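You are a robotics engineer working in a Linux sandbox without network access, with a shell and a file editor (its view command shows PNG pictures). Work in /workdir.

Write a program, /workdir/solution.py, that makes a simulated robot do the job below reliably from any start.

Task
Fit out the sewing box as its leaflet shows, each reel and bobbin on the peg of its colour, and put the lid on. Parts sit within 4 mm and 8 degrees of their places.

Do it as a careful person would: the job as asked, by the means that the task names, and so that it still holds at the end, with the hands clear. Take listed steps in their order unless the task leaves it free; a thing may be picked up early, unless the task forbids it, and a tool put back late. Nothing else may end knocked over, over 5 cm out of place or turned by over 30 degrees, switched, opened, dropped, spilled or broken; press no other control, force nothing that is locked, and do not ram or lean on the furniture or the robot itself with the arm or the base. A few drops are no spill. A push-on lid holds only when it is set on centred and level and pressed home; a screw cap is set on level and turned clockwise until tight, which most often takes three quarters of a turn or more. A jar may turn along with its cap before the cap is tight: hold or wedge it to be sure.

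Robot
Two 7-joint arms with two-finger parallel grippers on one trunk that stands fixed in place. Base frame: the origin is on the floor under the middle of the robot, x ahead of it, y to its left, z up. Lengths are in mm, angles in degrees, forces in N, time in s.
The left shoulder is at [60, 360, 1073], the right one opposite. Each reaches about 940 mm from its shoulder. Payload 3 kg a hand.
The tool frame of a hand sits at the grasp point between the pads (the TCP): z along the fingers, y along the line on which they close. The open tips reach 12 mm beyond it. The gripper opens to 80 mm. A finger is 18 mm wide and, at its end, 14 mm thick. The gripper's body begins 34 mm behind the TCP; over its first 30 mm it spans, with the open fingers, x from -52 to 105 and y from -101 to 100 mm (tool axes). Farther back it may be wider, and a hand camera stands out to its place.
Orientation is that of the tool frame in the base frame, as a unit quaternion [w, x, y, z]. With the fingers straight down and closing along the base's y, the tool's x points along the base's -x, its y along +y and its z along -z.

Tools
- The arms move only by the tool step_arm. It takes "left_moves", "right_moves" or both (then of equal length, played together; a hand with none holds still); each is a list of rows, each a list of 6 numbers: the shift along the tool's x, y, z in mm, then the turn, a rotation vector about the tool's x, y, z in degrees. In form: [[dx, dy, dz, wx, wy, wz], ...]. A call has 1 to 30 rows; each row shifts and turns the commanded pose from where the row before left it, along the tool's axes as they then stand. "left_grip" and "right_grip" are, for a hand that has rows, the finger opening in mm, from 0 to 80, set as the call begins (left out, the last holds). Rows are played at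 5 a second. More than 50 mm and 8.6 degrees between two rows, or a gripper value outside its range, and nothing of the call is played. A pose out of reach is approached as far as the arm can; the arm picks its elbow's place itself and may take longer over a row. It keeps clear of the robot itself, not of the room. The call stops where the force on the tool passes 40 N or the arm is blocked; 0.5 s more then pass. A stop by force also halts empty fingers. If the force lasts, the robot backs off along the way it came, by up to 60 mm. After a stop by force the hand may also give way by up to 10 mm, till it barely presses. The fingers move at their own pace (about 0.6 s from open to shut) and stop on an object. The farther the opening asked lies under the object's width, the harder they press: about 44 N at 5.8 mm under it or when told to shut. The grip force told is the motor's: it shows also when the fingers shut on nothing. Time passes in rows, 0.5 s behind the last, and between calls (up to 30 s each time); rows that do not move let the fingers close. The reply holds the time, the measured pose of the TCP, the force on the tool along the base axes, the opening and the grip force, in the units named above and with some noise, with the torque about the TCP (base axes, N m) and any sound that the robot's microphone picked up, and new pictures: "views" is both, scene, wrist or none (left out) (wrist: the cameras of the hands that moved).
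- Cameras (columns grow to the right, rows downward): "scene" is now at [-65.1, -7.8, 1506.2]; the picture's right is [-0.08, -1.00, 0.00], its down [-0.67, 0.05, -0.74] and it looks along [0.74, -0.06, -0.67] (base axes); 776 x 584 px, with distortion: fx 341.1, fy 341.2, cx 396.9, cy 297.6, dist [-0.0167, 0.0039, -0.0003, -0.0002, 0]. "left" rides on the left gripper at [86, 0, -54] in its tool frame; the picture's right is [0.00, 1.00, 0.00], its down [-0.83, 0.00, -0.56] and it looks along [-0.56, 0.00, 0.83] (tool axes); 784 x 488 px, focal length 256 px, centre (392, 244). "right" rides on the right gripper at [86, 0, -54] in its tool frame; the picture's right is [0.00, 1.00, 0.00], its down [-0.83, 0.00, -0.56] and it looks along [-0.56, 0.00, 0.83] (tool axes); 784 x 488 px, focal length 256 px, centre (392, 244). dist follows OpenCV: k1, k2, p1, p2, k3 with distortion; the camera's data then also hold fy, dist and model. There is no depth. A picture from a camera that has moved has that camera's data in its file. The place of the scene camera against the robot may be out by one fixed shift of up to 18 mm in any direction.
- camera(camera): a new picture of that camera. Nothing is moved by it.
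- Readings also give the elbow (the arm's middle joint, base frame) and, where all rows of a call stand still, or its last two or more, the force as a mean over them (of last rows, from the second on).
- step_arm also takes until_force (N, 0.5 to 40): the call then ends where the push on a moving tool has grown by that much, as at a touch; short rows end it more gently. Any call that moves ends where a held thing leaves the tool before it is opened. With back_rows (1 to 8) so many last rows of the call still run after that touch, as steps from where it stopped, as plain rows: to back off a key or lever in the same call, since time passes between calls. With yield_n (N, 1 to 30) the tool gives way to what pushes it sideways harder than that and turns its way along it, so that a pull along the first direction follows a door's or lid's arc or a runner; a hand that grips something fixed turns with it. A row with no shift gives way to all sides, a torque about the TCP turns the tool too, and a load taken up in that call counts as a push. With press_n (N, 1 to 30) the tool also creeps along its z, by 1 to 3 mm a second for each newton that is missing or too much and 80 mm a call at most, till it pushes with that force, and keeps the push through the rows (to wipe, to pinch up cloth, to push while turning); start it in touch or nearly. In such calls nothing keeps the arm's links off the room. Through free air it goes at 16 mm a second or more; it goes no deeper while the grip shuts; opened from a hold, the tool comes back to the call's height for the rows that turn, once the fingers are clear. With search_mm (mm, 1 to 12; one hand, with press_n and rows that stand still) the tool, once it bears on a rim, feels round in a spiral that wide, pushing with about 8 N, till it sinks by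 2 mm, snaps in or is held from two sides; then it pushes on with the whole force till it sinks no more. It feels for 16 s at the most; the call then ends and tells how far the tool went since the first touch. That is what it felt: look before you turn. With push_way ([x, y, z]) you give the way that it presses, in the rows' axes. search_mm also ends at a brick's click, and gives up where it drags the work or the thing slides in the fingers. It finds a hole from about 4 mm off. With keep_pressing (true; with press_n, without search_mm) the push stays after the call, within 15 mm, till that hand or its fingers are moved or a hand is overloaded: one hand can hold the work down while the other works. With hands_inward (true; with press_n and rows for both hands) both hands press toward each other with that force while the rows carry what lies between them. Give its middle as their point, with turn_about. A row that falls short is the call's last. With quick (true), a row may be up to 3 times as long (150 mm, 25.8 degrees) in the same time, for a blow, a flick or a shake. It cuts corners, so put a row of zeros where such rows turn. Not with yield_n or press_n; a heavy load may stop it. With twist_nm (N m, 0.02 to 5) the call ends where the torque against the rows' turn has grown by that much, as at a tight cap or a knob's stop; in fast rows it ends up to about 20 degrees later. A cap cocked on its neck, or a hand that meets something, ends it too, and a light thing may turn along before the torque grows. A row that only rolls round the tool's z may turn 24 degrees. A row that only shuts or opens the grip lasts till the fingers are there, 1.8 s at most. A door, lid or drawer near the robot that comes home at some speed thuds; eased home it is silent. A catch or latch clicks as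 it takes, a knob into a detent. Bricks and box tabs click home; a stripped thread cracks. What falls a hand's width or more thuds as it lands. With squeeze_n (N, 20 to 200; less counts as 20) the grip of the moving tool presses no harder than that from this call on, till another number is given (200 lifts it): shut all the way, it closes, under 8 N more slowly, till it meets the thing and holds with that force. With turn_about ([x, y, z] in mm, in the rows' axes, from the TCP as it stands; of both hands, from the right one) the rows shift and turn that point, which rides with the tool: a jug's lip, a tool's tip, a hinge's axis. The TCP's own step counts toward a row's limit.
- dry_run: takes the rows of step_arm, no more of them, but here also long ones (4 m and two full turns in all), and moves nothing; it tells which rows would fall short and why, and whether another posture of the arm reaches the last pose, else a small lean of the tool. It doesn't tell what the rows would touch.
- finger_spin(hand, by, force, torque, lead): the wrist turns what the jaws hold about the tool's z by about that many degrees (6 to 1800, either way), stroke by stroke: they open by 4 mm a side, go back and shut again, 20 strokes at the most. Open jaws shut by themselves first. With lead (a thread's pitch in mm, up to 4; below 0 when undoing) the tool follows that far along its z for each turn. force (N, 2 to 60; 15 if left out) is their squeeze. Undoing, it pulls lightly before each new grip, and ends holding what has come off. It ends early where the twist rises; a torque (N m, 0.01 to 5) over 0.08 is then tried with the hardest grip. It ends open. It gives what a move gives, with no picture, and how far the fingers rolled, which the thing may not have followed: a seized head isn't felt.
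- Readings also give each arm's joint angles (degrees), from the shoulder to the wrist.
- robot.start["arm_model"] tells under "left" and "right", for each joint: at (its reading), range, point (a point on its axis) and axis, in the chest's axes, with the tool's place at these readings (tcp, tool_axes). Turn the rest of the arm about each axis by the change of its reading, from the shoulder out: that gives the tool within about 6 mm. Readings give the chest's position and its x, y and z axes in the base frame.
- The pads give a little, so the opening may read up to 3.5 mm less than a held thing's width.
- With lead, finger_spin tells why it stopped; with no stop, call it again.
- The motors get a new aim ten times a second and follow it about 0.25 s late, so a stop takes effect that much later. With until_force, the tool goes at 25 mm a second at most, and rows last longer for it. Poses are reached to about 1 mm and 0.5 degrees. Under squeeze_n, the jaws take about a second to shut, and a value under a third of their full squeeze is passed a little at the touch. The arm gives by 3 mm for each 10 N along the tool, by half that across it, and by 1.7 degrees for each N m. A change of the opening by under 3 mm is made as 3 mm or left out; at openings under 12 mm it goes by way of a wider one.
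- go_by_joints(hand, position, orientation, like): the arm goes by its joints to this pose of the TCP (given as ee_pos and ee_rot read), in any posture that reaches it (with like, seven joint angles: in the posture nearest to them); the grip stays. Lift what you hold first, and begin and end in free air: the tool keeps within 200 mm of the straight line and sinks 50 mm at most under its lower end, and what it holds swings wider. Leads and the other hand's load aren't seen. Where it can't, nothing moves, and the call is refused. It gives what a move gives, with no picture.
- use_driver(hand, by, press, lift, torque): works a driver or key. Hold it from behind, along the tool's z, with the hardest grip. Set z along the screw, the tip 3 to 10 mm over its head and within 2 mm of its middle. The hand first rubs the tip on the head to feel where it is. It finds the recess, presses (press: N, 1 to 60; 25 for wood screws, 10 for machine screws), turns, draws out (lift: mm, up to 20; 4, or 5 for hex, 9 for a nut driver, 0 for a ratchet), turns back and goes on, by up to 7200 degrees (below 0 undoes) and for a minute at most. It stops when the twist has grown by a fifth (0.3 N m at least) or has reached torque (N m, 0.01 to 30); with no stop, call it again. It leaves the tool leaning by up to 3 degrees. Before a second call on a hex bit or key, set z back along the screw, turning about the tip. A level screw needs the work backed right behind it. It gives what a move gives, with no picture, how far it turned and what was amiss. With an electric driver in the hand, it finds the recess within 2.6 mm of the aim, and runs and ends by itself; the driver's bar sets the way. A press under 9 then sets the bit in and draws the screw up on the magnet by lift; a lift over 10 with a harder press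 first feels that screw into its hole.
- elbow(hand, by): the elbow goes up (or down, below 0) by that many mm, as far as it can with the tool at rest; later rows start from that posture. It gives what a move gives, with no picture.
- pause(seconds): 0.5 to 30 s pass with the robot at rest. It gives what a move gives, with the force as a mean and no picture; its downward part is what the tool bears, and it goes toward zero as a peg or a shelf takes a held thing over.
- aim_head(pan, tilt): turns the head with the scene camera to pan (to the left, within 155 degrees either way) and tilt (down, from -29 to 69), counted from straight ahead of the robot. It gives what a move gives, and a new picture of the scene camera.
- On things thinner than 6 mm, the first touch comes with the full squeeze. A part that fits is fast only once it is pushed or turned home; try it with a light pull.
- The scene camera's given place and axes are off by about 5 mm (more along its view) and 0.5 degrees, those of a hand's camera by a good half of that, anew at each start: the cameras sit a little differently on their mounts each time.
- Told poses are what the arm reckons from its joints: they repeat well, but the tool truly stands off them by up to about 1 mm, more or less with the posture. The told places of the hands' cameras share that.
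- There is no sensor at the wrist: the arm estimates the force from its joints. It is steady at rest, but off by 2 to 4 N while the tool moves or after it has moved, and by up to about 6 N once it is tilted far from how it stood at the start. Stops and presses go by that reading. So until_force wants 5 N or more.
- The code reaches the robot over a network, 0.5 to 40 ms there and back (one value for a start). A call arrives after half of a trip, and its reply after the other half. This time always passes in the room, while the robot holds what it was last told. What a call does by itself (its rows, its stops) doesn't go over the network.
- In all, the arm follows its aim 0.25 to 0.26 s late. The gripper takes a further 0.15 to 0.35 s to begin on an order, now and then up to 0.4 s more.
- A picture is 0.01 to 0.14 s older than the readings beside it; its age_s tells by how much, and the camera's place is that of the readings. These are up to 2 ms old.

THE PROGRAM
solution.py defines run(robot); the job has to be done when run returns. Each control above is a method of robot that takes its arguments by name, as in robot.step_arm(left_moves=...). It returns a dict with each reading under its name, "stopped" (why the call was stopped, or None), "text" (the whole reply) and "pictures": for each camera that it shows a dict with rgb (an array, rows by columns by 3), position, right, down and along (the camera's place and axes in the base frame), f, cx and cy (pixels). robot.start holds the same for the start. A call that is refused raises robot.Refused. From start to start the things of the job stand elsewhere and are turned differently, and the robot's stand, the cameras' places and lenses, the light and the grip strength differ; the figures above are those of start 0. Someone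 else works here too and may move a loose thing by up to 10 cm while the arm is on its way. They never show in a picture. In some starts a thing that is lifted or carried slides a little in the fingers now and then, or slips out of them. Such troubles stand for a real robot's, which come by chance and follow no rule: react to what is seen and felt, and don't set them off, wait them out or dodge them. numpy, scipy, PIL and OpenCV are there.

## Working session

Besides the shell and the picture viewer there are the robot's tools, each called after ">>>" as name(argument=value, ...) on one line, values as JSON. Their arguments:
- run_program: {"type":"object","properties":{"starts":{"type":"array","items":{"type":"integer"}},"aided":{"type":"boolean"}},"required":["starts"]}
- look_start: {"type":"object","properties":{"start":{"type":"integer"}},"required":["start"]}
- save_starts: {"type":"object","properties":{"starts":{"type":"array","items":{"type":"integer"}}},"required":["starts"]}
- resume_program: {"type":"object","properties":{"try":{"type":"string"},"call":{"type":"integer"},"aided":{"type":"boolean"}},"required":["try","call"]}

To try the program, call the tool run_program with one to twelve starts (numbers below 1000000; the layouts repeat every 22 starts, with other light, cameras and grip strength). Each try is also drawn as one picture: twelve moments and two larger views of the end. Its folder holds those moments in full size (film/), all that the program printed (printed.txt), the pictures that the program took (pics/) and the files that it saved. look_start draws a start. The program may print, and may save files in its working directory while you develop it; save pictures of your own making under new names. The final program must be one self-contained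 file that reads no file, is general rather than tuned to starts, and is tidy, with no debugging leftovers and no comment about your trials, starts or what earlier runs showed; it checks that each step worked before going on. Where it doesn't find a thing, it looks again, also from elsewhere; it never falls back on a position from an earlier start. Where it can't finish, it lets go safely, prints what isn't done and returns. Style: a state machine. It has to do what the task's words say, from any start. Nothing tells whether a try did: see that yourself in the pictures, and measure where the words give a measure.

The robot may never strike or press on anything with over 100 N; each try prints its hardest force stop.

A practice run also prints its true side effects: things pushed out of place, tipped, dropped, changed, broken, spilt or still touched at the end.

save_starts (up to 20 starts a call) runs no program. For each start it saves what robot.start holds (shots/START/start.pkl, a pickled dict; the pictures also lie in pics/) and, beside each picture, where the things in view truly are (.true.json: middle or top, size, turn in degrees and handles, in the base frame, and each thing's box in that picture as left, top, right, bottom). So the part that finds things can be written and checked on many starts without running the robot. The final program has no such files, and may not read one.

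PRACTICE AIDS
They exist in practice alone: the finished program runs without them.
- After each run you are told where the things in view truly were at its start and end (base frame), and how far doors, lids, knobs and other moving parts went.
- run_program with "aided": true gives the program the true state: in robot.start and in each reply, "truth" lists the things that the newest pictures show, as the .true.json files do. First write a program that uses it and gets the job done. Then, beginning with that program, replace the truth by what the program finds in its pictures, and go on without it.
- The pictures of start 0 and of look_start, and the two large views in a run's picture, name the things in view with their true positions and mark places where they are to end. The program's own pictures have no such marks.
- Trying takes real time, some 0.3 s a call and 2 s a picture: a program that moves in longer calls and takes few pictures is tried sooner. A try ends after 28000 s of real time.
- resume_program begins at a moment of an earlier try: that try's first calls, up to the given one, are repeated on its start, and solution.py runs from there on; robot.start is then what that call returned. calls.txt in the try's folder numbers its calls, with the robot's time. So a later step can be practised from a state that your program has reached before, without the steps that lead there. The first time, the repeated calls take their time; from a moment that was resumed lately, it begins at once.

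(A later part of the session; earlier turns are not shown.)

```bash
cd /workdir; cat src/p3_vision.py src/p4_finding.py
```

```text
# ---------------------------------------------------------------- seeing

class View:
    """A picture with the pose of its camera, in colours against the white of the table."""

    def __init__(self, picture, camera, hand):
        self.camera, self.hand, self.memo = camera, hand, {}
        self.focal, self.middle = picture['f'], np.array([picture['cx'], picture['cy']]) - 0.5
        rgb = picture['rgb'].astype(np.float32)
        self.size = np.array(rgb.shape[1::-1])
        rays = self.rays(np.mgrid[:self.size[1]:6, :self.size[0]:6][::-1].reshape(2, -1).T)
        ground = rgb[::6, ::6].reshape(-1, 3)[rays[:, 2] < -0.3]
        white = np.ones(3)
        for tolerance in (0.4, 0.15, 0.08):
            level = ground / white
            plain = ground[np.ptp(level, axis=1) < tolerance * level.mean(1)]
            if len(plain) > 30:
                white = np.median(plain[plain.sum(1) >= np.median(plain.sum(1))], axis=0)
        self.image = rgb / np.maximum(white, 60).astype(np.float32)

    def project(self, points):
        seen = apply(inverse(self.camera), points)
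        depth = np.maximum(seen[..., 2:], 1e-3)
        return seen[..., :2] / depth * self.focal + self.middle

    def rays(self, pixels):
        rays = np.c_[(pixels - self.middle) / self.focal, np.ones(len(pixels))] @ self.camera[:3, :3].T
        return rays / norm(rays)[:, None]

    def shows(self, pixels, border=3):
        return ((pixels > border) & (pixels < self.size - 1 - border)).all(-1)

    def colours(self, pixels, image=None):
        """The picture's values at a two-dimensional array of pixels."""
        grid = np.clip(pixels, -1e4, 1e4).astype(np.float32)
        return cv2.remap(self.image if image is None else image, grid[..., 0], grid[..., 1], cv2.INTER_LINEAR,
                         borderMode=cv2.BORDER_REPLICATE)

    def cast(self, pixels, things):
        """The solids of the things, and at each pixel the index of the foremost one (-1: the table) and its range."""
        rays, solids = self.rays(pixels), []
        foremost, reach = np.full(len(rays), -1), np.full(len(rays), np.inf)
        for thing in things:
            eye, local = apply(inverse(thing.pose), self.camera[:3, 3]), rays @ thing.pose[:3, :3]
            for solid in thing.solids:
                if solid.stuff != 'body' and (solid.stuff != 'glass' or thing is things[0]):
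                    t = solid.hit(eye, local)
                    foremost[t < reach] = len(solids)
                    reach = np.minimum(t, reach)
                    solids.append(solid)
        return solids, foremost, reach


class Outline:
    """Points on the visible outline of a thing's solids in one view, with the colour step expected across each."""

    def __init__(self, view, thing, others, spacing=3.0):
        self.view = view
        eye = apply(inverse(thing.pose), view.camera[:3, 3])
        points, ways, owners = [], [], []
        for index, solid in enumerate(s for s in thing.solids if s.stuff != 'body'):
            a, b = solid.outline(eye)
            run = np.r_[0, np.cumsum(norm(b - a) * view.focal / np.maximum(norm((a + b) / 2 - eye), 50))]
            at = np.arange(spacing / 2, run[-1], spacing)
            edge = np.searchsorted(run, at) - 1
            points.append(a[edge] + (b - a)[edge] * ((at - run[edge]) / np.diff(run)[edge])[:, None])
            ways.append(np.c_[(b - a)[edge] / norm(b - a)[edge, None], solid.centre - points[-1]])
            owners.append(np.full(len(at), index))
        points, ways, owners = apply(thing.pose, np.vstack(points)), np.vstack(ways), np.concatenate(owners)
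        pixels = view.project(points)
        keep = view.shows(pixels)
        points, ways, owners, pixels = points[keep], ways[keep], owners[keep], pixels[keep]
        along = view.project(points + 0.1 * ways[:, :3] @ thing.pose[:3, :3].T) - pixels
        inward = view.project(points + 0.01 * ways[:, 3:] @ thing.pose[:3, :3].T) - pixels
        normals = along[:, ::-1] * (1, -1) / (norm(along)[:, None] + 1e-12)
        normals *= np.where((normals * inward).sum(1) > 0, -1, 1)[:, None]

        scene = [thing] + [other for other in (*others, view.hand) if other.name != thing.name]
        solids, foremost, reach = view.cast(np.vstack([pixels - 0.8 * normals, pixels + 0.8 * normals]), scene)
        stuff = np.array([solid.stuff for solid in solids] + ['table'])[foremost].reshape(2, -1)
        foremost, reach = foremost.reshape(2, -1), reach.reshape(2, -1)
        hidden = (foremost[1] > owners.max(initial=0)) & (reach[1] < norm(points - view.camera[:3, 3]) - 5)
        keep = (foremost[0] == owners) & (stuff[0] != stuff[1]) & ~hidden
        self.points, self.pixels, self.normals = points[keep], pixels[keep], normals[keep]
        self.stuff = stuff[:, keep]
        self.gauges = np.array([gauge(*pair) for pair in self.stuff.T]).reshape(-1, 3)

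    def __len__(self):
        return len(self.points)

    def steps(self, offsets):
        """The colour step found at these offsets along each normal, as a share of the expected one."""
        lines = self.pixels[:, None] + offsets[:, None] * self.normals[:, None]
        inner, outer = (self.view.colours(lines + s * self.normals[:, None]) for s in (-1, 1))
        light = (inner + outer).mean((1, 2)) / [np.mean(STUFF[a]) + np.mean(STUFF[b]) for a, b in self.stuff.T]
        jump = (inner - outer) / np.clip(light, 0.6, 1.3)[:, None, None]
        steps = np.einsum('nsc,nc->ns', jump, self.gauges)
        unsigned = (self.stuff[0] == 'finger') & (self.stuff[1] != 'pad')
        steps[unsigned] = norm(jump[unsigned]) / 0.4
        return steps

    def rates(self, motions):
        """How far each point moves along its normal, in pixels, for each of these small motions."""
        return np.array([((self.view.project(apply(T, self.points)) - self.pixels) * self.normals).sum(1)
                         for T in motions]).T


@functools.cache
def gauge(inner, outer):
    """The weights of red, green and blue that best tell two stuffs apart, whatever their shading."""
    a, b = np.array(STUFF[inner]), np.array(STUFF[outer])
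    weights = np.linalg.solve(0.004 * np.eye(3) + 0.04 * (np.outer(a, a) + np.outer(b, b)), a - b)
    return weights / (weights @ (a - b))


STEP = 0.5            # pixels between the samples across an edge
SMALL = 0.01          # the share of a freedom by which its effect is tried


def best_motion(outlines, motions, span):
    """The amounts of the given small motions (each of its own scale) that bring the outlines onto edges.

    Searches about span scales wide, narrowing a cloud of guesses on ever sharper edges, then fits to a
    fraction of a pixel. Gives the amounts and the share of the outline that lies on an edge.
    """
    rates = np.vstack([outline.rates(motions) for outline in outlines]) / SMALL
    reach = int(min(60, 3 + 1.5 * span * np.percentile(norm(rates), 80)) / STEP)
    offsets = np.arange(-reach, reach + 1) * STEP
    steps = np.vstack([outline.steps(offsets) for outline in outlines])
    rows = np.arange(len(steps))
    strength = np.tanh(2 * np.maximum(steps, 0)) ** 2
    amounts, spread = np.zeros(rates.shape[1]), np.eye(rates.shape[1]) * span ** 2
    dice = np.random.default_rng(0)
    for _ in range(8):
        blur = 0.25 * np.median(np.sqrt(np.einsum('ni,ij,nj->n', rates, spread, rates)))
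        if blur < 0.15:
            break
        soft = ndimage.gaussian_filter1d(strength, blur / STEP, axis=1, mode='constant')
        guesses = np.vstack([amounts, dice.multivariate_normal(amounts, spread, 400)])
        some = rows[::len(rows) // 700 + 1]
        index = np.clip(np.rint(guesses @ rates[some].T / STEP).astype(int) + reach, 0, 2 * reach)
        best = guesses[np.argsort(-soft[some, index].sum(1))[:30]]
        amounts, spread = best[:8].mean(0), 0.15 * spread + 0.85 * np.cov(best.T).reshape(spread.shape)
    for window in (2.0, 1.5, 1.0, 1.0):
        expected = rates @ amounts
        peak = np.clip((np.maximum(steps, 0) * np.exp(-0.5 * ((offsets - expected[:, None]) / (1.5 * window)) ** 2))
                       .argmax(1), 2, 2 * reach - 2)
        for _ in range(2):
            peak = np.clip(peak + np.array([steps[rows, peak + k] for k in (-1, 0, 1)]).argmax(0) - 1, 2, 2 * reach - 2)
        low, mid, high = (steps[rows, peak + k] for k in (-2, 0, 2))
        found = offsets[peak] + np.clip(STEP * (high - low) / np.maximum(2 * mid - low - high, 1e-3), -0.5, 0.5)
        weight = strength[rows, peak] / (1 + ((found - expected) / (0.6 * window)) ** 2) ** 2
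        normal = rates.T @ (rates * weight[:, None]) / 4
        amounts = np.linalg.solve(normal + np.eye(len(amounts)), rates.T @ (weight * found) / 4)
    miss = found - rates @ amounts
    return amounts, np.mean((np.abs(miss) < 1.3) & (mid > 0.2))


def fit(thing, views, others, freedoms, span=1.0, pivot=None):
    """Moves the thing within its freedoms (rows of shift and turn) till its outline matches the views.

    Gives the share of the outline that is seen, 0 if too little of it is in view.
    """
    freedoms, support = np.array(freedoms, float), 0.0
    for width in (span, 0.25 * span, 0.0):
        outlines = [o for o in (Outline(view, thing, others) for view in views) if len(o)]
        if sum(map(len, outlines)) < 12:
            return 0.0
        about = thing.place if pivot is None else pivot
        motions = [screw(SMALL * freedom, about) for freedom in freedoms]
        amounts, support = best_motion(outlines, motions, width)
        thing.pose = screw(amounts @ freedoms, about) @ thing.pose
    return support


# ---------------------------------------------------------------- finding things

CELL, CORNER, CELLS = 2.5, np.array([440.0, -640.0]), (256, 500)


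def hue_and_saturation(rgb):
    a, b = (2 * rgb[..., 0] - rgb[..., 1] - rgb[..., 2]) / 6 ** 0.5, (rgb[..., 1] - rgb[..., 2]) / 2 ** 0.5
    return np.degrees(np.arctan2(b, a)), np.hypot(a, b) / (rgb.mean(-1) + 0.02)


def likeness(view, stuff):
    """For each pixel, how well its colour suits the stuff."""
    if stuff not in view.memo:
        if 'hue' not in view.memo:
            view.memo['hue'] = hue_and_saturation(cv2.GaussianBlur(view.image, (0, 0), 0.7))
        hue, saturation = view.memo['hue']
        own_hue, own_saturation = map(float, hue_and_saturation(np.array(STUFF[stuff])))
        if own_saturation < 0.05:
            misfit = (saturation / 0.08) ** 4 + (np.maximum(0.5 - view.image[..., 1], 0) / 0.08) ** 2
        else:
            misfit = ((wrap(hue - own_hue) / (5 + 1.5 / own_saturation)) ** 2
                      + (np.log(saturation / own_saturation + 1e-3) / 0.4) ** 2)
        view.memo[stuff] = (255 * np.exp(-0.5 * misfit)).astype(np.uint8)
    return view.memo[stuff]


def unhidden(view):
    """The pixels that the hand leaves free."""
    if 'free' not in view.memo:
        free = np.full(view.size[::-1], 255, np.uint8)
        for solid in view.hand.solids:
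            if solid.stuff != 'body':
                corners = view.project(apply(view.hand.pose, solid.corners))
                cv2.fillConvexPoly(free, cv2.convexHull(corners.astype(np.int32)), 0)
        free[-20:] = 0
        view.memo['free'] = cv2.erode(free, np.ones((5, 5)))
    return view.memo['free']


def plan_view(views, stuff, height):
    """A map of the level plane at this height: how much the views agree that the stuff is there."""
    total, weights = np.zeros(CELLS, np.float32), np.zeros(CELLS, np.float32)
    column, row = np.meshgrid(np.arange(CELLS[1], dtype=np.float32), np.arange(CELLS[0], dtype=np.float32))
    for view in views:
        seen = inverse(view.camera)[:3] @ [[0, CELL, CORNER[0]], [CELL, 0, CORNER[1]], [0, 0, height], [0, 0, 1]]
        lens = np.array([[view.focal, 0, view.middle[0]], [0, view.focal, view.middle[1]], [0, 0, 1]])
        like, free = (cv2.warpPerspective(image, lens @ seen, CELLS[::-1], flags=cv2.WARP_INVERSE_MAP + 1)
                      for image in (likeness(view, stuff), unhidden(view)))
        x, y, depth = (float(a) * column + float(b) * row + float(c) for a, b, c in seen)
        weight = (free == 255) * (depth > 20) / (x * x + y * y + depth * depth + 200.0 ** 2)
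        total += weight * like
        weights += weight
    return total / np.maximum(weights, 1e-12) / 255


def cells_of(points):
    return (np.asarray(points)[..., :2] - CORNER) / CELL


def stencils(thing, rest):
    """Level cuts through the larger solids of a thing at rest: their stuff, their height, and their shape
    less its surround."""
    size = int(max(norm(apply(rest, solid.corners)[:, :2]).max() for solid in thing.solids) / CELL) + 8
    grid = np.mgrid[-size:size + 1, -size:size + 1].transpose(1, 2, 0) * CELL + 0.01
    layers = {}
    for solid in thing.solids:
        heights = apply(rest, solid.corners)[:, 2]
        for share in (0.2, 0.8) if np.ptp(heights) > 9 else (0.8,):
            level = heights.min() + share * np.ptp(heights)
            cut = solid.distance(apply(inverse(rest), np.dstack([grid, np.full(grid.shape[:2], level)]))) < 0
            if solid.stuff in thing.marks and cut.sum() * CELL ** 2 > 100:
                key = (solid.stuff, round(level / 3) * 3)
                layers[key] = layers.get(key, False) | cut
    for (stuff, level), mask in layers.items():
        mask = mask.astype(np.uint8)
        ring = cv2.dilate(mask, np.ones((9, 9))) - cv2.dilate(mask, np.ones((3, 3)))
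        yield stuff, level, (mask / mask.sum() - ring / ring.sum()).astype(np.float32)


def guesses(thing, views, rest, yaws, count):
    """The poses, the likeliest first, where the colours suit the thing as it rests on a level surface."""
    best, best_yaw = np.full(CELLS, -1.0, np.float32), np.zeros(CELLS)
    layers = [(plan_view(views, stuff, level), stencil) for stuff, level, stencil in stencils(thing, rest)]
    for yaw in yaws:
        score = 0
        for plan, stencil in layers:
            middle = (len(stencil) - 1) / 2
            stencil = cv2.warpAffine(stencil, cv2.getRotationMatrix2D((middle, middle), float(yaw), 1), stencil.shape)
            score += cv2.filter2D(plan, -1, stencil, borderType=cv2.BORDER_CONSTANT) / len(layers)
        best_yaw[score > best] = yaw
        best = np.maximum(best, score)
    peaks = np.argwhere((best == cv2.dilate(best, np.ones((9, 9)))) & (best > 0.08))
    peaks = peaks[np.argsort(-best[tuple(peaks.T)])[:count]]
    return [pose(*(CORNER + CELL * peak), 0, best_yaw[tuple(peak)]) @ rest for peak in peaks]


def gap(points, things):
    """The least distance from the points to the things' solids; below 0 inside them."""
    least = np.inf
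    for thing in things:
        local = apply(inverse(thing.pose), points)
        for solid in thing.solids:
            near = local[norm(local - solid.centre) < solid.radius + min(max(least, 0), 40)]
            if len(near):
                least = min(least, solid.distance(near).min())
    return least


def overlaps(thing, others):
    core = np.array([solid.centre + 0.5 * (corner - solid.centre) for solid in thing.solids for corner in solid.corners])
    return gap(apply(thing.pose, core), [other for other in others if other is not thing]) < 0.5


def nearest_views(views, point, count=4):
    def free(view):
        pixel = view.project(point)
        return view.shows(pixel, 8) and unhidden(view)[int(pixel[1]), int(pixel[0])]
    return sorted(filter(free, views), key=lambda view: norm(view.camera[:3, 3] - point))[:count]


def search(thing, views, others, rest):
    """Looks for the thing, lying as the rest tells, in all of the views. Gives the share of its outline that is
    seen at the best place, and the pose there."""
    best, tried = (0.0, None), 0
    on_end = thing.round and abs(rest[2, 2]) > 0.99
    yaws = [0] if on_end else np.arange(0, 360 if thing.sided else 180, min(600 / thing.size.max(), 15))
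    for guess in guesses(thing, views, rest, yaws, 30):
        trial = thing.at(guess)
        if overlaps(trial, others):
            continue
        near, middle = nearest_views(views, trial.place), trial.place
        for flip in (0,) if on_end or thing.sided else (0, 180):
            trial.pose = screw([0, 0, 0, 0, 0, flip], middle) @ guess
            support = fit(trial, near, others, trial.freedoms(5))
            if support > best[0] and not overlaps(trial, others):
                best = (support, trial.pose)
        tried += 1
        if tried >= (3 if best[0] > 0.6 else 10):
            break
    return best


def tab_heading(tape, views):
    """The turn about the tape measure's axis from where its tab is thought to be to where it is seen."""
    turns = np.arange(-180, 180, 2)
    outward = -np.c_[np.cos(np.radians(turns)), np.sin(np.radians(turns)), np.zeros(len(turns))]
    points = apply(tape.pose, 26.5 * outward[:, None] + [(0, 0, z) for z in (8, 10, 12)])
    total, weights = np.zeros(len(turns)), np.full(len(turns), 0.05)
    for view in views:
        pixels, toward = view.project(points), view.camera[:3, 3] - points[:, 1]
        facing = (toward * (outward @ tape.pose[:3, :3].T)).sum(1) / norm(toward)
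        weight = np.maximum(facing - 0.3, 0) * (view.colours(pixels, unhidden(view)).min(1) == 255) * view.shows(pixels[:, 1])
        total += weight * np.clip(1 - hue_and_saturation(view.colours(pixels))[1] / 0.4, 0, 1).mean(1)
        weights += weight
    grey = ndimage.gaussian_filter1d(total / weights, 3, mode='wrap')
    return turns[grey.argmax()] if grey.max() > 0.25 else 0
```

```bash
cd /workdir; cat src/p5_arm.py src/p6_planning.py
```

```text
# ---------------------------------------------------------------- the arms

DOWN = np.diag([-1.0, 1.0, -1.0, 1.0])
STILL = [0.0] * 6
REACH = 716.0
POSTURE = [0.0, 15.0, 0.0, 120.0, 0.0, 55.0, 0.0]


def tool_pose(point, yaw, tilt):
    """The fingers point down and lean by the tilt toward the heading yaw; a positive tilt lowers the camera."""
    return pose(*point, yaw) @ screw([0, 0, 0, 0, -tilt, 0]) @ DOWN


def angles_of(tools):
    """The yaw and the tilt of tool poses."""
    across, way = tools[..., :3, 1], tools[..., :3, 2]
    return (np.degrees(np.arctan2(-across[..., 0], across[..., 1])),
            np.degrees(np.arctan2(way[..., 0] * across[..., 1] - way[..., 1] * across[..., 0], -way[..., 2])))


def raised(T, height):
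    return pose(z=height) @ T


def camera_pose(picture):
    T = np.eye(4)
    T[:3, :3] = Rotation.from_matrix(np.array([picture['right'], picture['down'], picture['along']]).T).as_matrix()
    T[:3, 3] = picture['position']
    return T


class Hindered(Exception):
    """Something has stopped the arm on its way."""


class Arm:
    def __init__(self, robot, side):
        self.robot, self.side, self.sign = robot, side, 1 if side == 'left' else -1
        self.shoulder = np.array([60.0, 360.0 * self.sign, 1073.0])
        self.home = tool_pose((650, 430 * self.sign, 1020), 0, 0)
        self.read(robot.start)
        self.aim = self.pose.copy()
        self.mount = self.told_mount = inverse(self.pose) @ camera_pose(robot.start['pictures'][side])

    def read(self, reply):
        self.pose = pose(*reply[self.side + '_ee_pos'])
        self.pose[:3, :3] = Rotation.from_quat(np.roll(reply[self.side + '_ee_rot'], -1)).as_matrix()
        self.opening, self.joints = reply[self.side + '_opening'], reply[self.side + '_joint angles']
        self.stopped, self.short = reply.get('stopped'), 'out of reach' in reply['text']

    def stretch(self, tools):
        """How far from the shoulder the wrist has to go."""
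        way = tools[..., :3, 2]
        wrist = tools[..., :3, 3] - 207 * way - self.shoulder
        along = (wrist * way).sum(-1)
        return np.hypot(along, np.sqrt(norm(wrist) ** 2 - along ** 2) - 88)

    def bearing(self, points):
        offset = points - self.shoulder
        return np.degrees(np.arctan2(offset[..., 1], offset[..., 0]))

    def twist(self, tools):
        """How far the last joint has to stand from the middle of its range."""
        return wrap(angles_of(tools)[0] - self.bearing(tools[..., :3, 3]) + 45 * self.sign)

    def strain(self, tools):
        """The cost of holding these poses; infinite where the arm cannot."""
        stretch, twist = self.stretch(tools), np.abs(self.twist(tools))
        return np.where((stretch < REACH) & (twist < 145), np.maximum(stretch - 695, 0) ** 2 / 70 + twist / 200, np.inf)

    def drawn_in(self, tool, stretch=REACH - 8):
        """The pose moved toward the shoulder as far as it takes to need no more than this stretch."""
        while self.stretch(tool) > stretch:
            tool = pose(*0.005 * (self.shoulder - tool[:3, 3])[:2]) @ tool
        return tool

    def path(self, goal):
        """Poses from here to the goal that stay within reach and turn the wrist the way it can go."""
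        ends = np.array([self.pose, goal])
        points, tilts, twists = ends[:, :3, 3], angles_of(ends)[1], self.twist(ends)
        count = int(max(norm(points[1] - points[0]) / 20, np.ptp(tilts) / 5, np.ptp(twists) / 5)) + 1
        poses = []
        for share in np.arange(1, count) / count:
            point, tilt, twist = (a + share * (b - a) for a, b in (points, tilts, twists))
            tool = tool_pose(point, twist + self.bearing(point) - 45 * self.sign, tilt)
            poses.append(self.drawn_in(tool, max(REACH - 8, *self.stretch(ends))))
        return np.array([self.pose, *poses, goal])

    def step(self, rows, opening=None, **options):
        options[self.side + '_moves'] = rows
        if opening is not None:
            options[self.side + '_grip'] = float(np.clip(opening, 0, 80))
        reply = self.robot.step_arm(**options)
        self.read(reply)
        for row in rows:
            self.aim = self.aim @ screw(row)
        miss = inverse(self.aim) @ self.pose
        trust = 1.0 if self.stopped or self.short else 0.25
        self.aim = self.aim @ screw(trust * np.r_[miss[:3, 3], rotation_of(miss)])
        return reply

    def follow(self, poses, stride=25.0, **options):
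        """Goes through the poses in straight lines. Tells whether nothing stopped the arm."""
        rows, at = [], self.aim
        for goal in poses:
            turn, shift = rotation_of(inverse(at) @ goal), goal[:3, 3] - at[:3, 3]
            count = int(max(norm(shift) / stride, norm(turn) / 7)) + 1
            for k in range(count):
                axes = (at @ screw([0, 0, 0, *(turn * k / count)]))[:3, :3]
                rows.append((np.r_[shift @ axes, turn] / count).tolist())
            at = goal
        rows.append(STILL)
        for first in range(0, len(rows), 30):
            self.step(rows[first:first + 30], **options)
            if self.stopped:
                return False
        if self.short and norm(self.pose[:3, 3] - at[:3, 3]) > 3:
            raise Hindered
        return True

    def unwind(self):
        """Goes by the joints to the home pose, in a posture far from their limits."""
        orientation = np.roll(Rotation.from_matrix(self.home[:3, :3]).as_quat(), 1)
        with contextlib.suppress(self.robot.Refused):
            self.read(self.robot.go_by_joints(hand=self.side, position=self.home[:3, 3].tolist(),
                                              orientation=orientation.tolist(), like=POSTURE))
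            self.aim = self.pose.copy()

    def grip(self, opening, **options):
        self.step([STILL] * 6, opening, **options)

    def look(self):
        picture = self.step([STILL], views='wrist')['pictures'][self.side]
        self.pose[:3, :3] = camera_pose(picture)[:3, :3] @ self.told_mount[:3, :3].T
        hand = Thing('hand', hand_solids(round(self.opening)), self.pose.copy())
        return View(picture, self.pose @ self.mount, hand)

    def calibrate(self, views):
        """Finds how the camera sits on the hand from the open fingers in its views, and corrects these."""
        hand = Thing('hand', hand_solids(80), pose(z=5000))
        copies = [copy.copy(view) for view in views]
        for view in copies:
            view.camera, view.hand = hand.pose @ self.mount, hand
        if fit(hand, copies, [], np.diag([3, 3, 3, 0.2, 0.2, 0.2]), 1.5, copies[0].camera[:3, 3]) > 0.3:
            self.mount = inverse(hand.pose) @ copies[0].camera
        for view in views:
            view.camera = view.hand.pose @ self.mount


# ---------------------------------------------------------------- choosing grips

@dataclasses.dataclass
class Step:
    """A step of the leaflet: where the part belongs and how it may be held."""
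    receiver: str
    seat: np.ndarray          # the part's pose on the receiver
    entry: float              # how far over its seat the part meets the receiver
    fall: float               # how far over its seat it may be let go
    width: float              # between the fingers
    heights: tuple            # of the grip over the part's foot, the best first
    symmetry: int = 10        # the least turn that leaves the part as it was
    headings: tuple = (0,)    # of the hand on the part
    offsets: tuple = (0,)     # of the grip along the part
    soft: bool = False
    press: float = 0.0        # the force that sends it home

    def holds(self, part):
        """The tool poses in the part's frame, and what each costs. A toppled part may be taken from any side."""
        sides, heights, tilts = (0,), self.heights, range(-45, 31, 5)
        if not part.upright:
            sides, tilts = (0, -4.5, 4.5, -7, 7, -9.5, 9.5), range(-180, 180, 5)
            if part.round:
                heights = sorted(np.arange(4, part.size[2] - 2, 4), key=lambda z: abs(z - 0.65 * part.size[2]))
        spots = list(itertools.product(sides, self.offsets, heights, self.headings))
        costs = [0.5 * abs(x) + 0.08 * abs(y) + 0.3 * abs(z - heights[0]) for x, y, z, _ in spots]
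        frames = np.array([pose(0, y, z, yaw) @ pose(x) for x, y, z, yaw in spots])
        holds = frames[:, None] @ np.array([tool_pose((0, 0, 0), 0, tilt) for tilt in tilts])
        return holds.reshape(-1, 4, 4), np.repeat(costs, len(tilts))

    def variants(self, T):
        return np.array([T @ pose(yaw=yaw) for yaw in range(0, 360, self.symmetry)])


def leaflet():
    anyhow, along, depth = tuple(range(0, 360, 10)), (90, -90), LIP_TOP - FLOOR
    steps = {'long divider': Step('box', pose(CROSS_X, 0, FLOOR), depth, 0, 5, (22, 25), 180, along,
                                  tuple(range(-90, 91, 15)))}
    for name, y in (('first short divider', GROOVE_Y), ('second short divider', -GROOVE_Y)):
        steps[name] = Step('box', pose(-19.7, y, FLOOR, 90), depth, 0, 5, (22, 25), 360, along, (-20, -10, 0, 10, 20))
    steps['rack'] = Step('box', pose(RACK_X, 0, FLOOR), depth, 0, 16, (53, 57), 360, anyhow)
    for colour, y in PEGS.items():
        steps[colour + ' reel'] = Step('rack', pose(0, y, BOARD), 52, 28, 24, (28, 32, 36))
    for colour, y in PEGS.items():
        steps[colour + ' bobbin'] = Step('rack', pose(0, y, BOARD + 36), 16, 6, 19.5, (14, 15.5, 17))
    steps['needle case'] = Step('rack', pose(0, -POST_Y, BOARD - SOCKET), SOCKET, 2, 16, (42, 47, 52))
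    steps['thimble'] = Step('rack', pose(0, POST_Y, 28), 13, 8, 18, (15, 17, 19))
    steps['pincushion'] = Step('box', pose(-26.5, 77, FLOOR), depth, 18, 53, (28, 31), soft=True)
    steps['tape measure'] = Step('box', pose(-26.5, 0, FLOOR), depth, 18, 52, (24, 21), 360, anyhow)
    steps['button tin'] = Step('box', pose(-26.5, -77, FLOOR), depth, 18, 54, (29, 26))
    steps['lid'] = Step('box', pose(0, 0, WALL_TOP), 5, 0, 23, (71, 74), 360, anyhow, press=18)
    return steps


MAP = tuple(int(cells * CELL) for cells in CELLS)
MARGINS = {2: 9.0, 4: 2.5, 7: 0.0}      # room around the hand, and what it costs to have no more
SLACKS = (10, 5)                        # how much wider than a part the fingers open


@functools.cache
def hand_skin(opening):
    """Points on the hand in the tool frame, its body taken a little larger than it is."""
    points = np.vstack([solid.skin(4.0) for solid in hand_solids(opening)[:-1]])
    points[points[:, 2] < -30, 2] += 3
    return thinned(points, 3.0)


def paint(heights, corners, value):
    outline = cv2.convexHull(np.rint((corners[:, 1::-1] - CORNER[::-1]) * 16).astype(np.int32))
    cv2.fillConvexPoly(heights, outline, value, shift=4)


def ground_map(corners, table):
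    """A map, in cells of 1 mm, of the height that the hand keeps to: the table among the job's things, higher
    around them, where other things may lie, and a steep bank behind them, where the leaflet stands."""
    outside = np.ones(MAP, np.uint8)
    paint(outside, corners, 0)
    bank = 2.5 * (cv2.distanceTransform(outside, cv2.DIST_L2, 5) - 32)
    behind = np.minimum.accumulate(outside, axis=0) == 0
    behind[:int(np.percentile(corners[:, 0], 90) - CORNER[0])] = False
    return (table + 1.5 + np.clip(bank, 0, np.where(behind, 250, 30))).astype(np.float32)


def relief(things, ground, margin):
    """A map of the height that just clears the ground and all things within the margin."""
    heights = np.zeros_like(ground)
    hulls = [apply(thing.pose, solid.corners) for thing in things for solid in thing.solids]
    for corners in sorted(hulls, key=lambda corners: corners[:, 2].max()):
        paint(heights, corners, float(corners[:, 2].max() + 2))
    return np.maximum(ground, cv2.dilate(heights, cv2.getStructuringElement(cv2.MORPH_ELLIPSE, (2 * margin + 1,) * 2)))


def rise_needed(heights, tools, points):
    """How much higher than each of the tool poses the points ride clear of a relief."""
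    rises, points = np.zeros(len(tools)), np.c_[points, np.ones(len(points))].T.astype(np.float32)
    for first in range(0, len(tools), 200):
        x, y, z = (pose(*-CORNER) @ tools[first:first + 200])[:, :3].astype(np.float32).transpose(1, 0, 2) @ points
        rises[first:first + 200] = (cv2.remap(heights, y, x, cv2.INTER_NEAREST, None, cv2.BORDER_REPLICATE) - z).max(1)
    return rises


def rate_poses(tools, arms, reliefs, points, fall=0.0):
    """For tool poses reached from above: the cost for each arm, and how far short of each the hand has to stop."""
    flat = tools.reshape(-1, 4, 4)
    roll = np.abs(flat[:, 2, 1])
    strains = np.array([arm.strain(flat) for arm in arms]) + ((angles_of(flat)[1] + 8) / 31) ** 2 + 30 * roll
    costs, rises = np.full(len(flat), np.inf), np.zeros(len(flat))
    left = np.flatnonzero(np.isfinite(strains.min(0)) & (roll < 0.2) & (flat[:, 2, 2] < -0.5))
    left = left[rise_needed(reliefs[min(reliefs)], flat[left], points[::19]) <= fall]
    for margin, heights in reliefs.items():
        rise = np.maximum(rise_needed(heights, flat[left], points), 0)
        left, rise = left[rise <= fall], rise[rise <= fall]
        cost = MARGINS[margin] + 0.25 * rise
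        better = cost < costs[left]
        costs[left[better]], rises[left[better]] = cost[better], rise[better]
    return (strains + costs).reshape(len(arms), *tools.shape[:-2]), rises.reshape(tools.shape[:-2])


@dataclasses.dataclass
class Plan:
    cost: float
    arm: Arm
    start: np.ndarray         # the part's pose now and where it is to go, each turned to suit the grip
    goal: np.ndarray
    hold: np.ndarray          # the tool's pose in the part's frame
    opening: int
    fall: float


def plan_move(part, step, goal, fall, others, arms, ground):
    """The cheapest way to take the part and set it at the goal with a hand clear of all else, or None."""
    holds, hold_costs = step.holds(part)
    starts, goals = step.variants(part.pose), step.variants(goal)
    reliefs = {margin: relief(others, ground, margin) for margin in MARGINS}
    own = relief([part], ground, 0)
    around = {margin: np.maximum(heights, own) for margin, heights in reliefs.items()}
    for opening in (round(step.width + slack) for slack in SLACKS):
        pick_costs, _ = rate_poses(starts[:, None] @ holds, arms, around, hand_skin(opening))
        usable = np.flatnonzero(np.isfinite(pick_costs.min((0, 1))))
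        place_costs, rises = rate_poses(goals[:, None] @ holds[usable], arms, reliefs, hand_skin(opening), fall)
        totals = pick_costs[..., usable].min(1) + place_costs.min(1) + hold_costs[usable]
        if np.isfinite(totals.min(initial=np.inf)):
            arm, k = np.unravel_index(totals.argmin(), totals.shape)
            start, end = pick_costs[arm, :, usable[k]].argmin(), place_costs[arm, :, k].argmin()
            return Plan(totals[arm, k], arms[arm], starts[start], goals[end], holds[usable[k]], opening, rises[end, k])
    return None


def free_spots(part, rest, others, ground, wish):
    """Poses for the part, lying as the rest tells, on bare table: those with room and near the wished place first."""
    points = thinned(apply(rest, part.skin) * (1, 1, 0), 4.0) + (0, 0, ground.min())
    spots = np.array([pose(*(wish[:2] + way)) for way in itertools.product(range(-60, 121, 10), range(-250, 251, 10))])
    costs = np.full(len(spots), np.inf)
    edge = cv2.dilate(ground, np.ones((61, 61)))
    for margin, cost in ((6, 200), (15, 100), (35, 0)):
        costs[rise_needed(relief(others, edge, margin), spots, points) < 1] = cost
    costs += norm(spots[:, :2, 3] - wish[:2])
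    while np.isfinite(costs.min()):
        spot = spots[costs.argmin()]
        yield spot @ rest
        costs[norm(spots[:, :2, 3] - spot[:2, 3]) < 40] = np.inf
```

```bash
cd /workdir; sed -n 1,260p src/p7_job.py
```

```text
# ---------------------------------------------------------------- the job

TABLE_GUESS = 740.0
SURVEY = ((645, 280, 965, 0), (765, 330, 925, 0), (700, 340, 925, -45), (703, 68, 925, -15))
SECOND_SURVEY = ((620, 130, 940, 30), (760, 180, 900, -10), (680, 450, 920, 15), (560, 200, 900, -20))
CLOSE_SURVEY = ((-20, 70, -25), (40, 0, 0), (-20, -70, 25))
SEARCH_ORDER = ('box', 'lid', 'rack', 'holder', 'button tin', 'tape measure', 'pincushion', 'needle case',
                *(colour + ' reel' for colour in PEGS), 'thimble', *(colour + ' bobbin' for colour in PEGS))
SEEN = 0.42           # the share of its outline that shows a thing to be there
SEATED = 3.3          # how far any corner of a part may be from its place
DRAW_LIMIT = 42.0     # how far the box may be drawn toward the robot
NUDGES = ((0, 0), (0.9, 0), (-0.9, 0), (0, 0.9), (0, -0.9))
TRIES = 10


class Slipped(Exception):
    """The part has left the fingers."""


class Job:
    """The state machine: each state is a method that gives the next state."""

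    def __init__(self, robot):
        self.arms = [Arm(robot, 'left'), Arm(robot, 'right')]
        self.models = {name: Thing(name, solids) for name, solids in catalogue().items()}
        self.steps = leaflet()
        self.things, self.fitted, self.tries = {}, [], collections.Counter()
        self.table, self.ground = TABLE_GUESS, np.full(MAP, TABLE_GUESS + 80, np.float32)
        self.box_start = self.extent = None
        self.arm = self.part = self.step = self.plan = self.receiver = self.seat = None
        self.hold = self.first_hold = self.first_sight = self.held_shape = None

    # ------------------------------------------------------------ what is where

    def others(self, *things):
        names = [thing.name for thing in things]
        return [thing for name, thing in self.things.items() if name not in names]

    def assembly(self):
        return [self.things[name] for name in ('box', *self.fitted)]

    def seat_of(self, part):
        step = self.steps[part.name]
        return self.things[step.receiver].pose @ step.seat

    def map_ground(self):
        corners = np.vstack([thing.corners() for thing in self.others()])
        self.extent = corners if self.extent is None else np.vstack([self.extent, corners])
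        self.ground = ground_map(self.extent, self.table)

    def room_to_draw(self):
        """How far the box can still be drawn toward the robot, and the thing that it then comes up to."""
        box, loose = self.things['box'], self.others(*self.assembly())
        left = int(DRAW_LIMIT - norm((box.place - self.box_start)[:2]))
        for distance in range(left):
            points = apply(pose(-distance - 1) @ box.pose, box.skin)
            points = points[points[:, 0] < points[:, 0].min() + 15]
            for thing in loose:
                if gap(points, [thing]) < 6:
                    return distance, thing
        return max(left, 0), None

    def plan_for(self, part, goal, fall=0.0):
        return plan_move(part, self.steps[part.name], goal, fall, self.others(part), self.arms, self.ground)

    def plan_fitting(self, part):
        return self.plan_for(part, self.seat_of(part), self.steps[part.name].fall)

    def spots_for(self, part, turn, yaw, count):
        """Free places in front of the box for the part, turned over and round by these angles."""
        drawn_box = self.things['box'].at(self.things['box'].pose.copy())
        drawn_box.pose[0, 3] = self.box_start[0] - DRAW_LIMIT
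        spots = free_spots(part, pose(yaw=yaw) @ part.rest(turn, self.table), self.others(part) + [drawn_box],
                           self.ground, apply(drawn_box.pose, (-130, 0, 0)))
        return list(itertools.islice(spots, count))

    def relays(self, part):
        """Places on the table from where the part is nearer to being fitted: upright, else on its side."""
        for spot in self.spots_for(part, 0, yaw_of(part.pose), 4):
            if self.plan_fitting(part.at(spot)):
                yield spot
        if not part.upright:
            upright = self.spots_for(part, 0, 0, 1)
            for yaw in range(0, 360, 45):
                for spot in self.spots_for(part, 90, yaw, 2):
                    if any(self.plan_for(part.at(spot), goal) for goal in upright) or self.plan_fitting(part.at(spot)):
                        yield spot

    # ------------------------------------------------------------ moving

    def holding(self):
        return 0.6 * self.step.width - 1 < self.arm.opening < self.step.width + 4

    def mind_part(self):
        if self.hold is not None:
            self.part.pose = self.arm.pose @ inverse(self.hold)
            if not self.holding():
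                raise Slipped

    def move(self, *poses, **options):
        """Tells whether nothing stopped the arm."""
        free = self.arm.follow(poses, **options)
        self.mind_part()
        return free

    def use(self, arm):
        """Sends the arm last used home, if another is to work or if its shoulder has wound up."""
        if self.arm and (self.arm is not arm or max(abs(self.arm.joints[0]), abs(self.arm.joints[2])) > 100):
            self.travel(self.arm.home, 80)
            self.arm.unwind()
        self.arm = arm

    def travel(self, goal, opening=None):
        """Goes up, over whatever stands in the way, and down to the goal."""
        arm = self.arm
        path, points = arm.path(goal), hand_skin(round(max(arm.opening, opening or 0)))
        if self.hold is None:
            heights = relief(self.others(), np.maximum(self.ground, self.table + 40), 15) + 15
        else:
            heights = relief(self.others(self.part), self.ground, 15) + 10
            points = np.vstack([points, apply(inverse(self.hold), thinned(self.part.skin, 5))])
        levels = ndimage.maximum_filter1d(path[:, 2, 3] + rise_needed(heights, path, points), 5)
        levels = np.minimum(np.maximum.accumulate(levels), np.maximum.accumulate(levels[::-1])[::-1])
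        path[:, 2, 3] = np.maximum(path[:, 2, 3], levels)
        if not ((path[0, 2, 3] < arm.pose[2, 3] + 1 or self.move(path[0], stride=15))
                and self.move(*path[1:], opening=opening)
                and (path[-1, 2, 3] < goal[2, 3] + 1 or self.move(goal, until_force=12))):
            raise Hindered

    def tool_at(self, height):
        """The tool pose that holds the part this far over where it is to go."""
        return raised((self.receiver.pose @ self.seat if self.receiver else self.plan.goal) @ self.hold, height)

    def entry(self):
        return self.step.entry if self.receiver else 8.0

    # ------------------------------------------------------------ looking

    def look(self):
        view = self.arm.look()
        self.mind_part()
        return view

    def look_around(self, arm, viewpoints):
        self.use(arm)
        views = []
        for x, y, z, yaw in viewpoints:
            self.travel(arm.drawn_in(tool_pose((x, y * arm.sign, z), yaw * arm.sign, 0)), 80)
            views.append(self.look())
        return views

    def locate(self, thing, views, shift, rise=0.0):
        """Corrects where a thing is, and with a part of the box all that is in it. Tells whether it is seen."""
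        trial = thing.at(thing.pose)
        if fit(trial, views, self.others(), thing.freedoms(shift, rise)) < SEEN:
            return False
        change = trial.pose @ inverse(thing.pose)
        for moved in self.assembly() if thing in self.assembly() else [thing]:
            moved.pose = change @ moved.pose
        return True

    def sits(self, part, views):
        """Tells whether the part is seen at its place."""
        self.locate(self.things[self.steps[part.name].receiver], views, 1, 1)
        seated = part.at(self.seat_of(part))
        trial = part.at(seated.pose)
        support = fit(trial, views, self.others(), part.freedoms(1.5, 1.5, min(120 / part.size.max(), 2)))
        return support > SEEN and norm(trial.corners() - seated.corners()).max() < SEATED

    def enter(self, name, at, views):
        """Takes note of a thing that has been found."""
        thing = self.things[name] = self.models[name].at(at)
        near = nearest_views(views, thing.place)
        if name == 'box':
            self.locate(thing, near, 2, 4)
            self.table = thing.pose[2, 3]
        elif name == 'lid' and abs(yaw_of(at)) > 90:
            thing.pose = at @ pose(yaw=180)
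        elif name == 'tape measure':
            thing.pose = at @ pose(yaw=tab_heading(thing, near))
        elif name == 'holder':
            thing.solids = holder_solids(False)
            for divider, x in SLOTS.items():
                self.things[divider] = self.models[divider].at(at @ pose(x, 0, SLOT_FLOOR))

    def find_all(self, views):
        """Searches the views for all things, standing on the table. Gives the names of those that are not found."""
        self.things = {}
        for name in SEARCH_ORDER:
            model = self.models[name]
            support, at = search(model, views, self.others(), model.rest(0, self.table))
            if support > 0.5:
                self.enter(name, at, views)
        return [name for name in SEARCH_ORDER if name not in self.things]

    def find_again(self, name, views):
        """Searches the views for a part, lying any way on the table or in the box, or caught over its place."""
        part, others = self.things[name], self.others(self.things[name])
        best = (0.0, None)
        for level, turn in itertools.product((0, FLOOR, FLOOR + BOARD), (0, 90, 180) if part.round else (0, 90, -90)):
            if best[0] < 0.75:
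                support, at = search(part, views, others, part.rest(turn, self.table + level))
                best = max(best, (support - 0.03 * bool(turn), at), key=lambda found: found[0])
        if best[0] < 0.75:
            heights = np.linspace(0, self.steps[name].entry, 5)
            for at in [best[1], part.pose, *(raised(self.seat_of(part), height) for height in heights)][best[1] is None:]:
                trial = part.at(at)
                near = nearest_views(views, trial.place)
                support = fit(trial, near, others, part.freedoms(4, 4, min(500 / part.size.max(), 12)), 1.5)
                best = max(best, (support - 0.1, trial.pose), key=lambda found: found[0])
        if best[0] > SEEN:
            self.enter(name, best[1], views)
        return best[0] > SEEN

    def sight_in_hand(self, view, slide):
        """Fits the held part to the view, beginning where this slide would have left it. Gives the share of its
        outline that is seen, and its pose in the tool frame."""
        tool, across = self.arm.pose, self.arm.pose[:3, 1]
        trial = self.held_shape.at(slide @ tool @ inverse(self.first_hold))
        along, spin = np.cross(across, (0, 0, 1)), 0.0 if trial.round and trial.upright else 0.5
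        freedoms = [(0, 0, 1.5, 0, 0, 0), (*0.4 * along, 0, 0, 0), (*0.3 * across, 0, 0, 0),
                    (0, 0, 0, *1.5 * across), (0, 0, 0, *0.4 * along), (0, 0, 0, 0, 0, spin)]
        return fit(trial, [view], self.others(), freedoms, 1.5, tool[:3, 3]), inverse(tool) @ trial.pose

    def follow_slide(self, view):
        """Takes note of how the part has moved between the fingers."""
        support, sight = self.sight_in_hand(view, np.eye(4))
        if support < 0.75 * self.first_sight[0]:
            tool = self.arm.pose
            swing = min(1500 / norm(self.part.corners() - tool[:3, 3]).max(), 20)
            slides = [screw([0, 0, -sink, *angle * tool[:3, 1]], tool[:3, 3])
                      for sink in (0, 4, 8) for angle in np.linspace(-swing, swing, 7)]
            best = max((self.sight_in_hand(view, slide) for slide in slides), key=lambda found: found[0])
            if best[0] > support + 0.15:
                support, sight = best
        if support > 0.5 * self.first_sight[0]:
            self.hold = self.first_hold @ self.first_sight[1] @ inverse(sight)
            self.mind_part()

    # ------------------------------------------------------------ states

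    def survey(self):
        for self.arm in self.arms:
            self.arm.unwind()
            self.travel(self.arm.home, 80)
        self.arm, views = None, []
        for arm in self.arms:
            views += self.look_around(arm, SURVEY)
            arm.calibrate(views[-len(SURVEY):])
        missing = self.find_all(views)
        if missing:
            for arm in self.arms[::-1]:
                views += self.look_around(arm, SECOND_SURVEY)
            missing = self.find_all(views)
        if missing:
            return self.give_up(f'not found: {", ".join(missing)}')
        self.box_start = self.things['box'].place
        self.map_ground()
```

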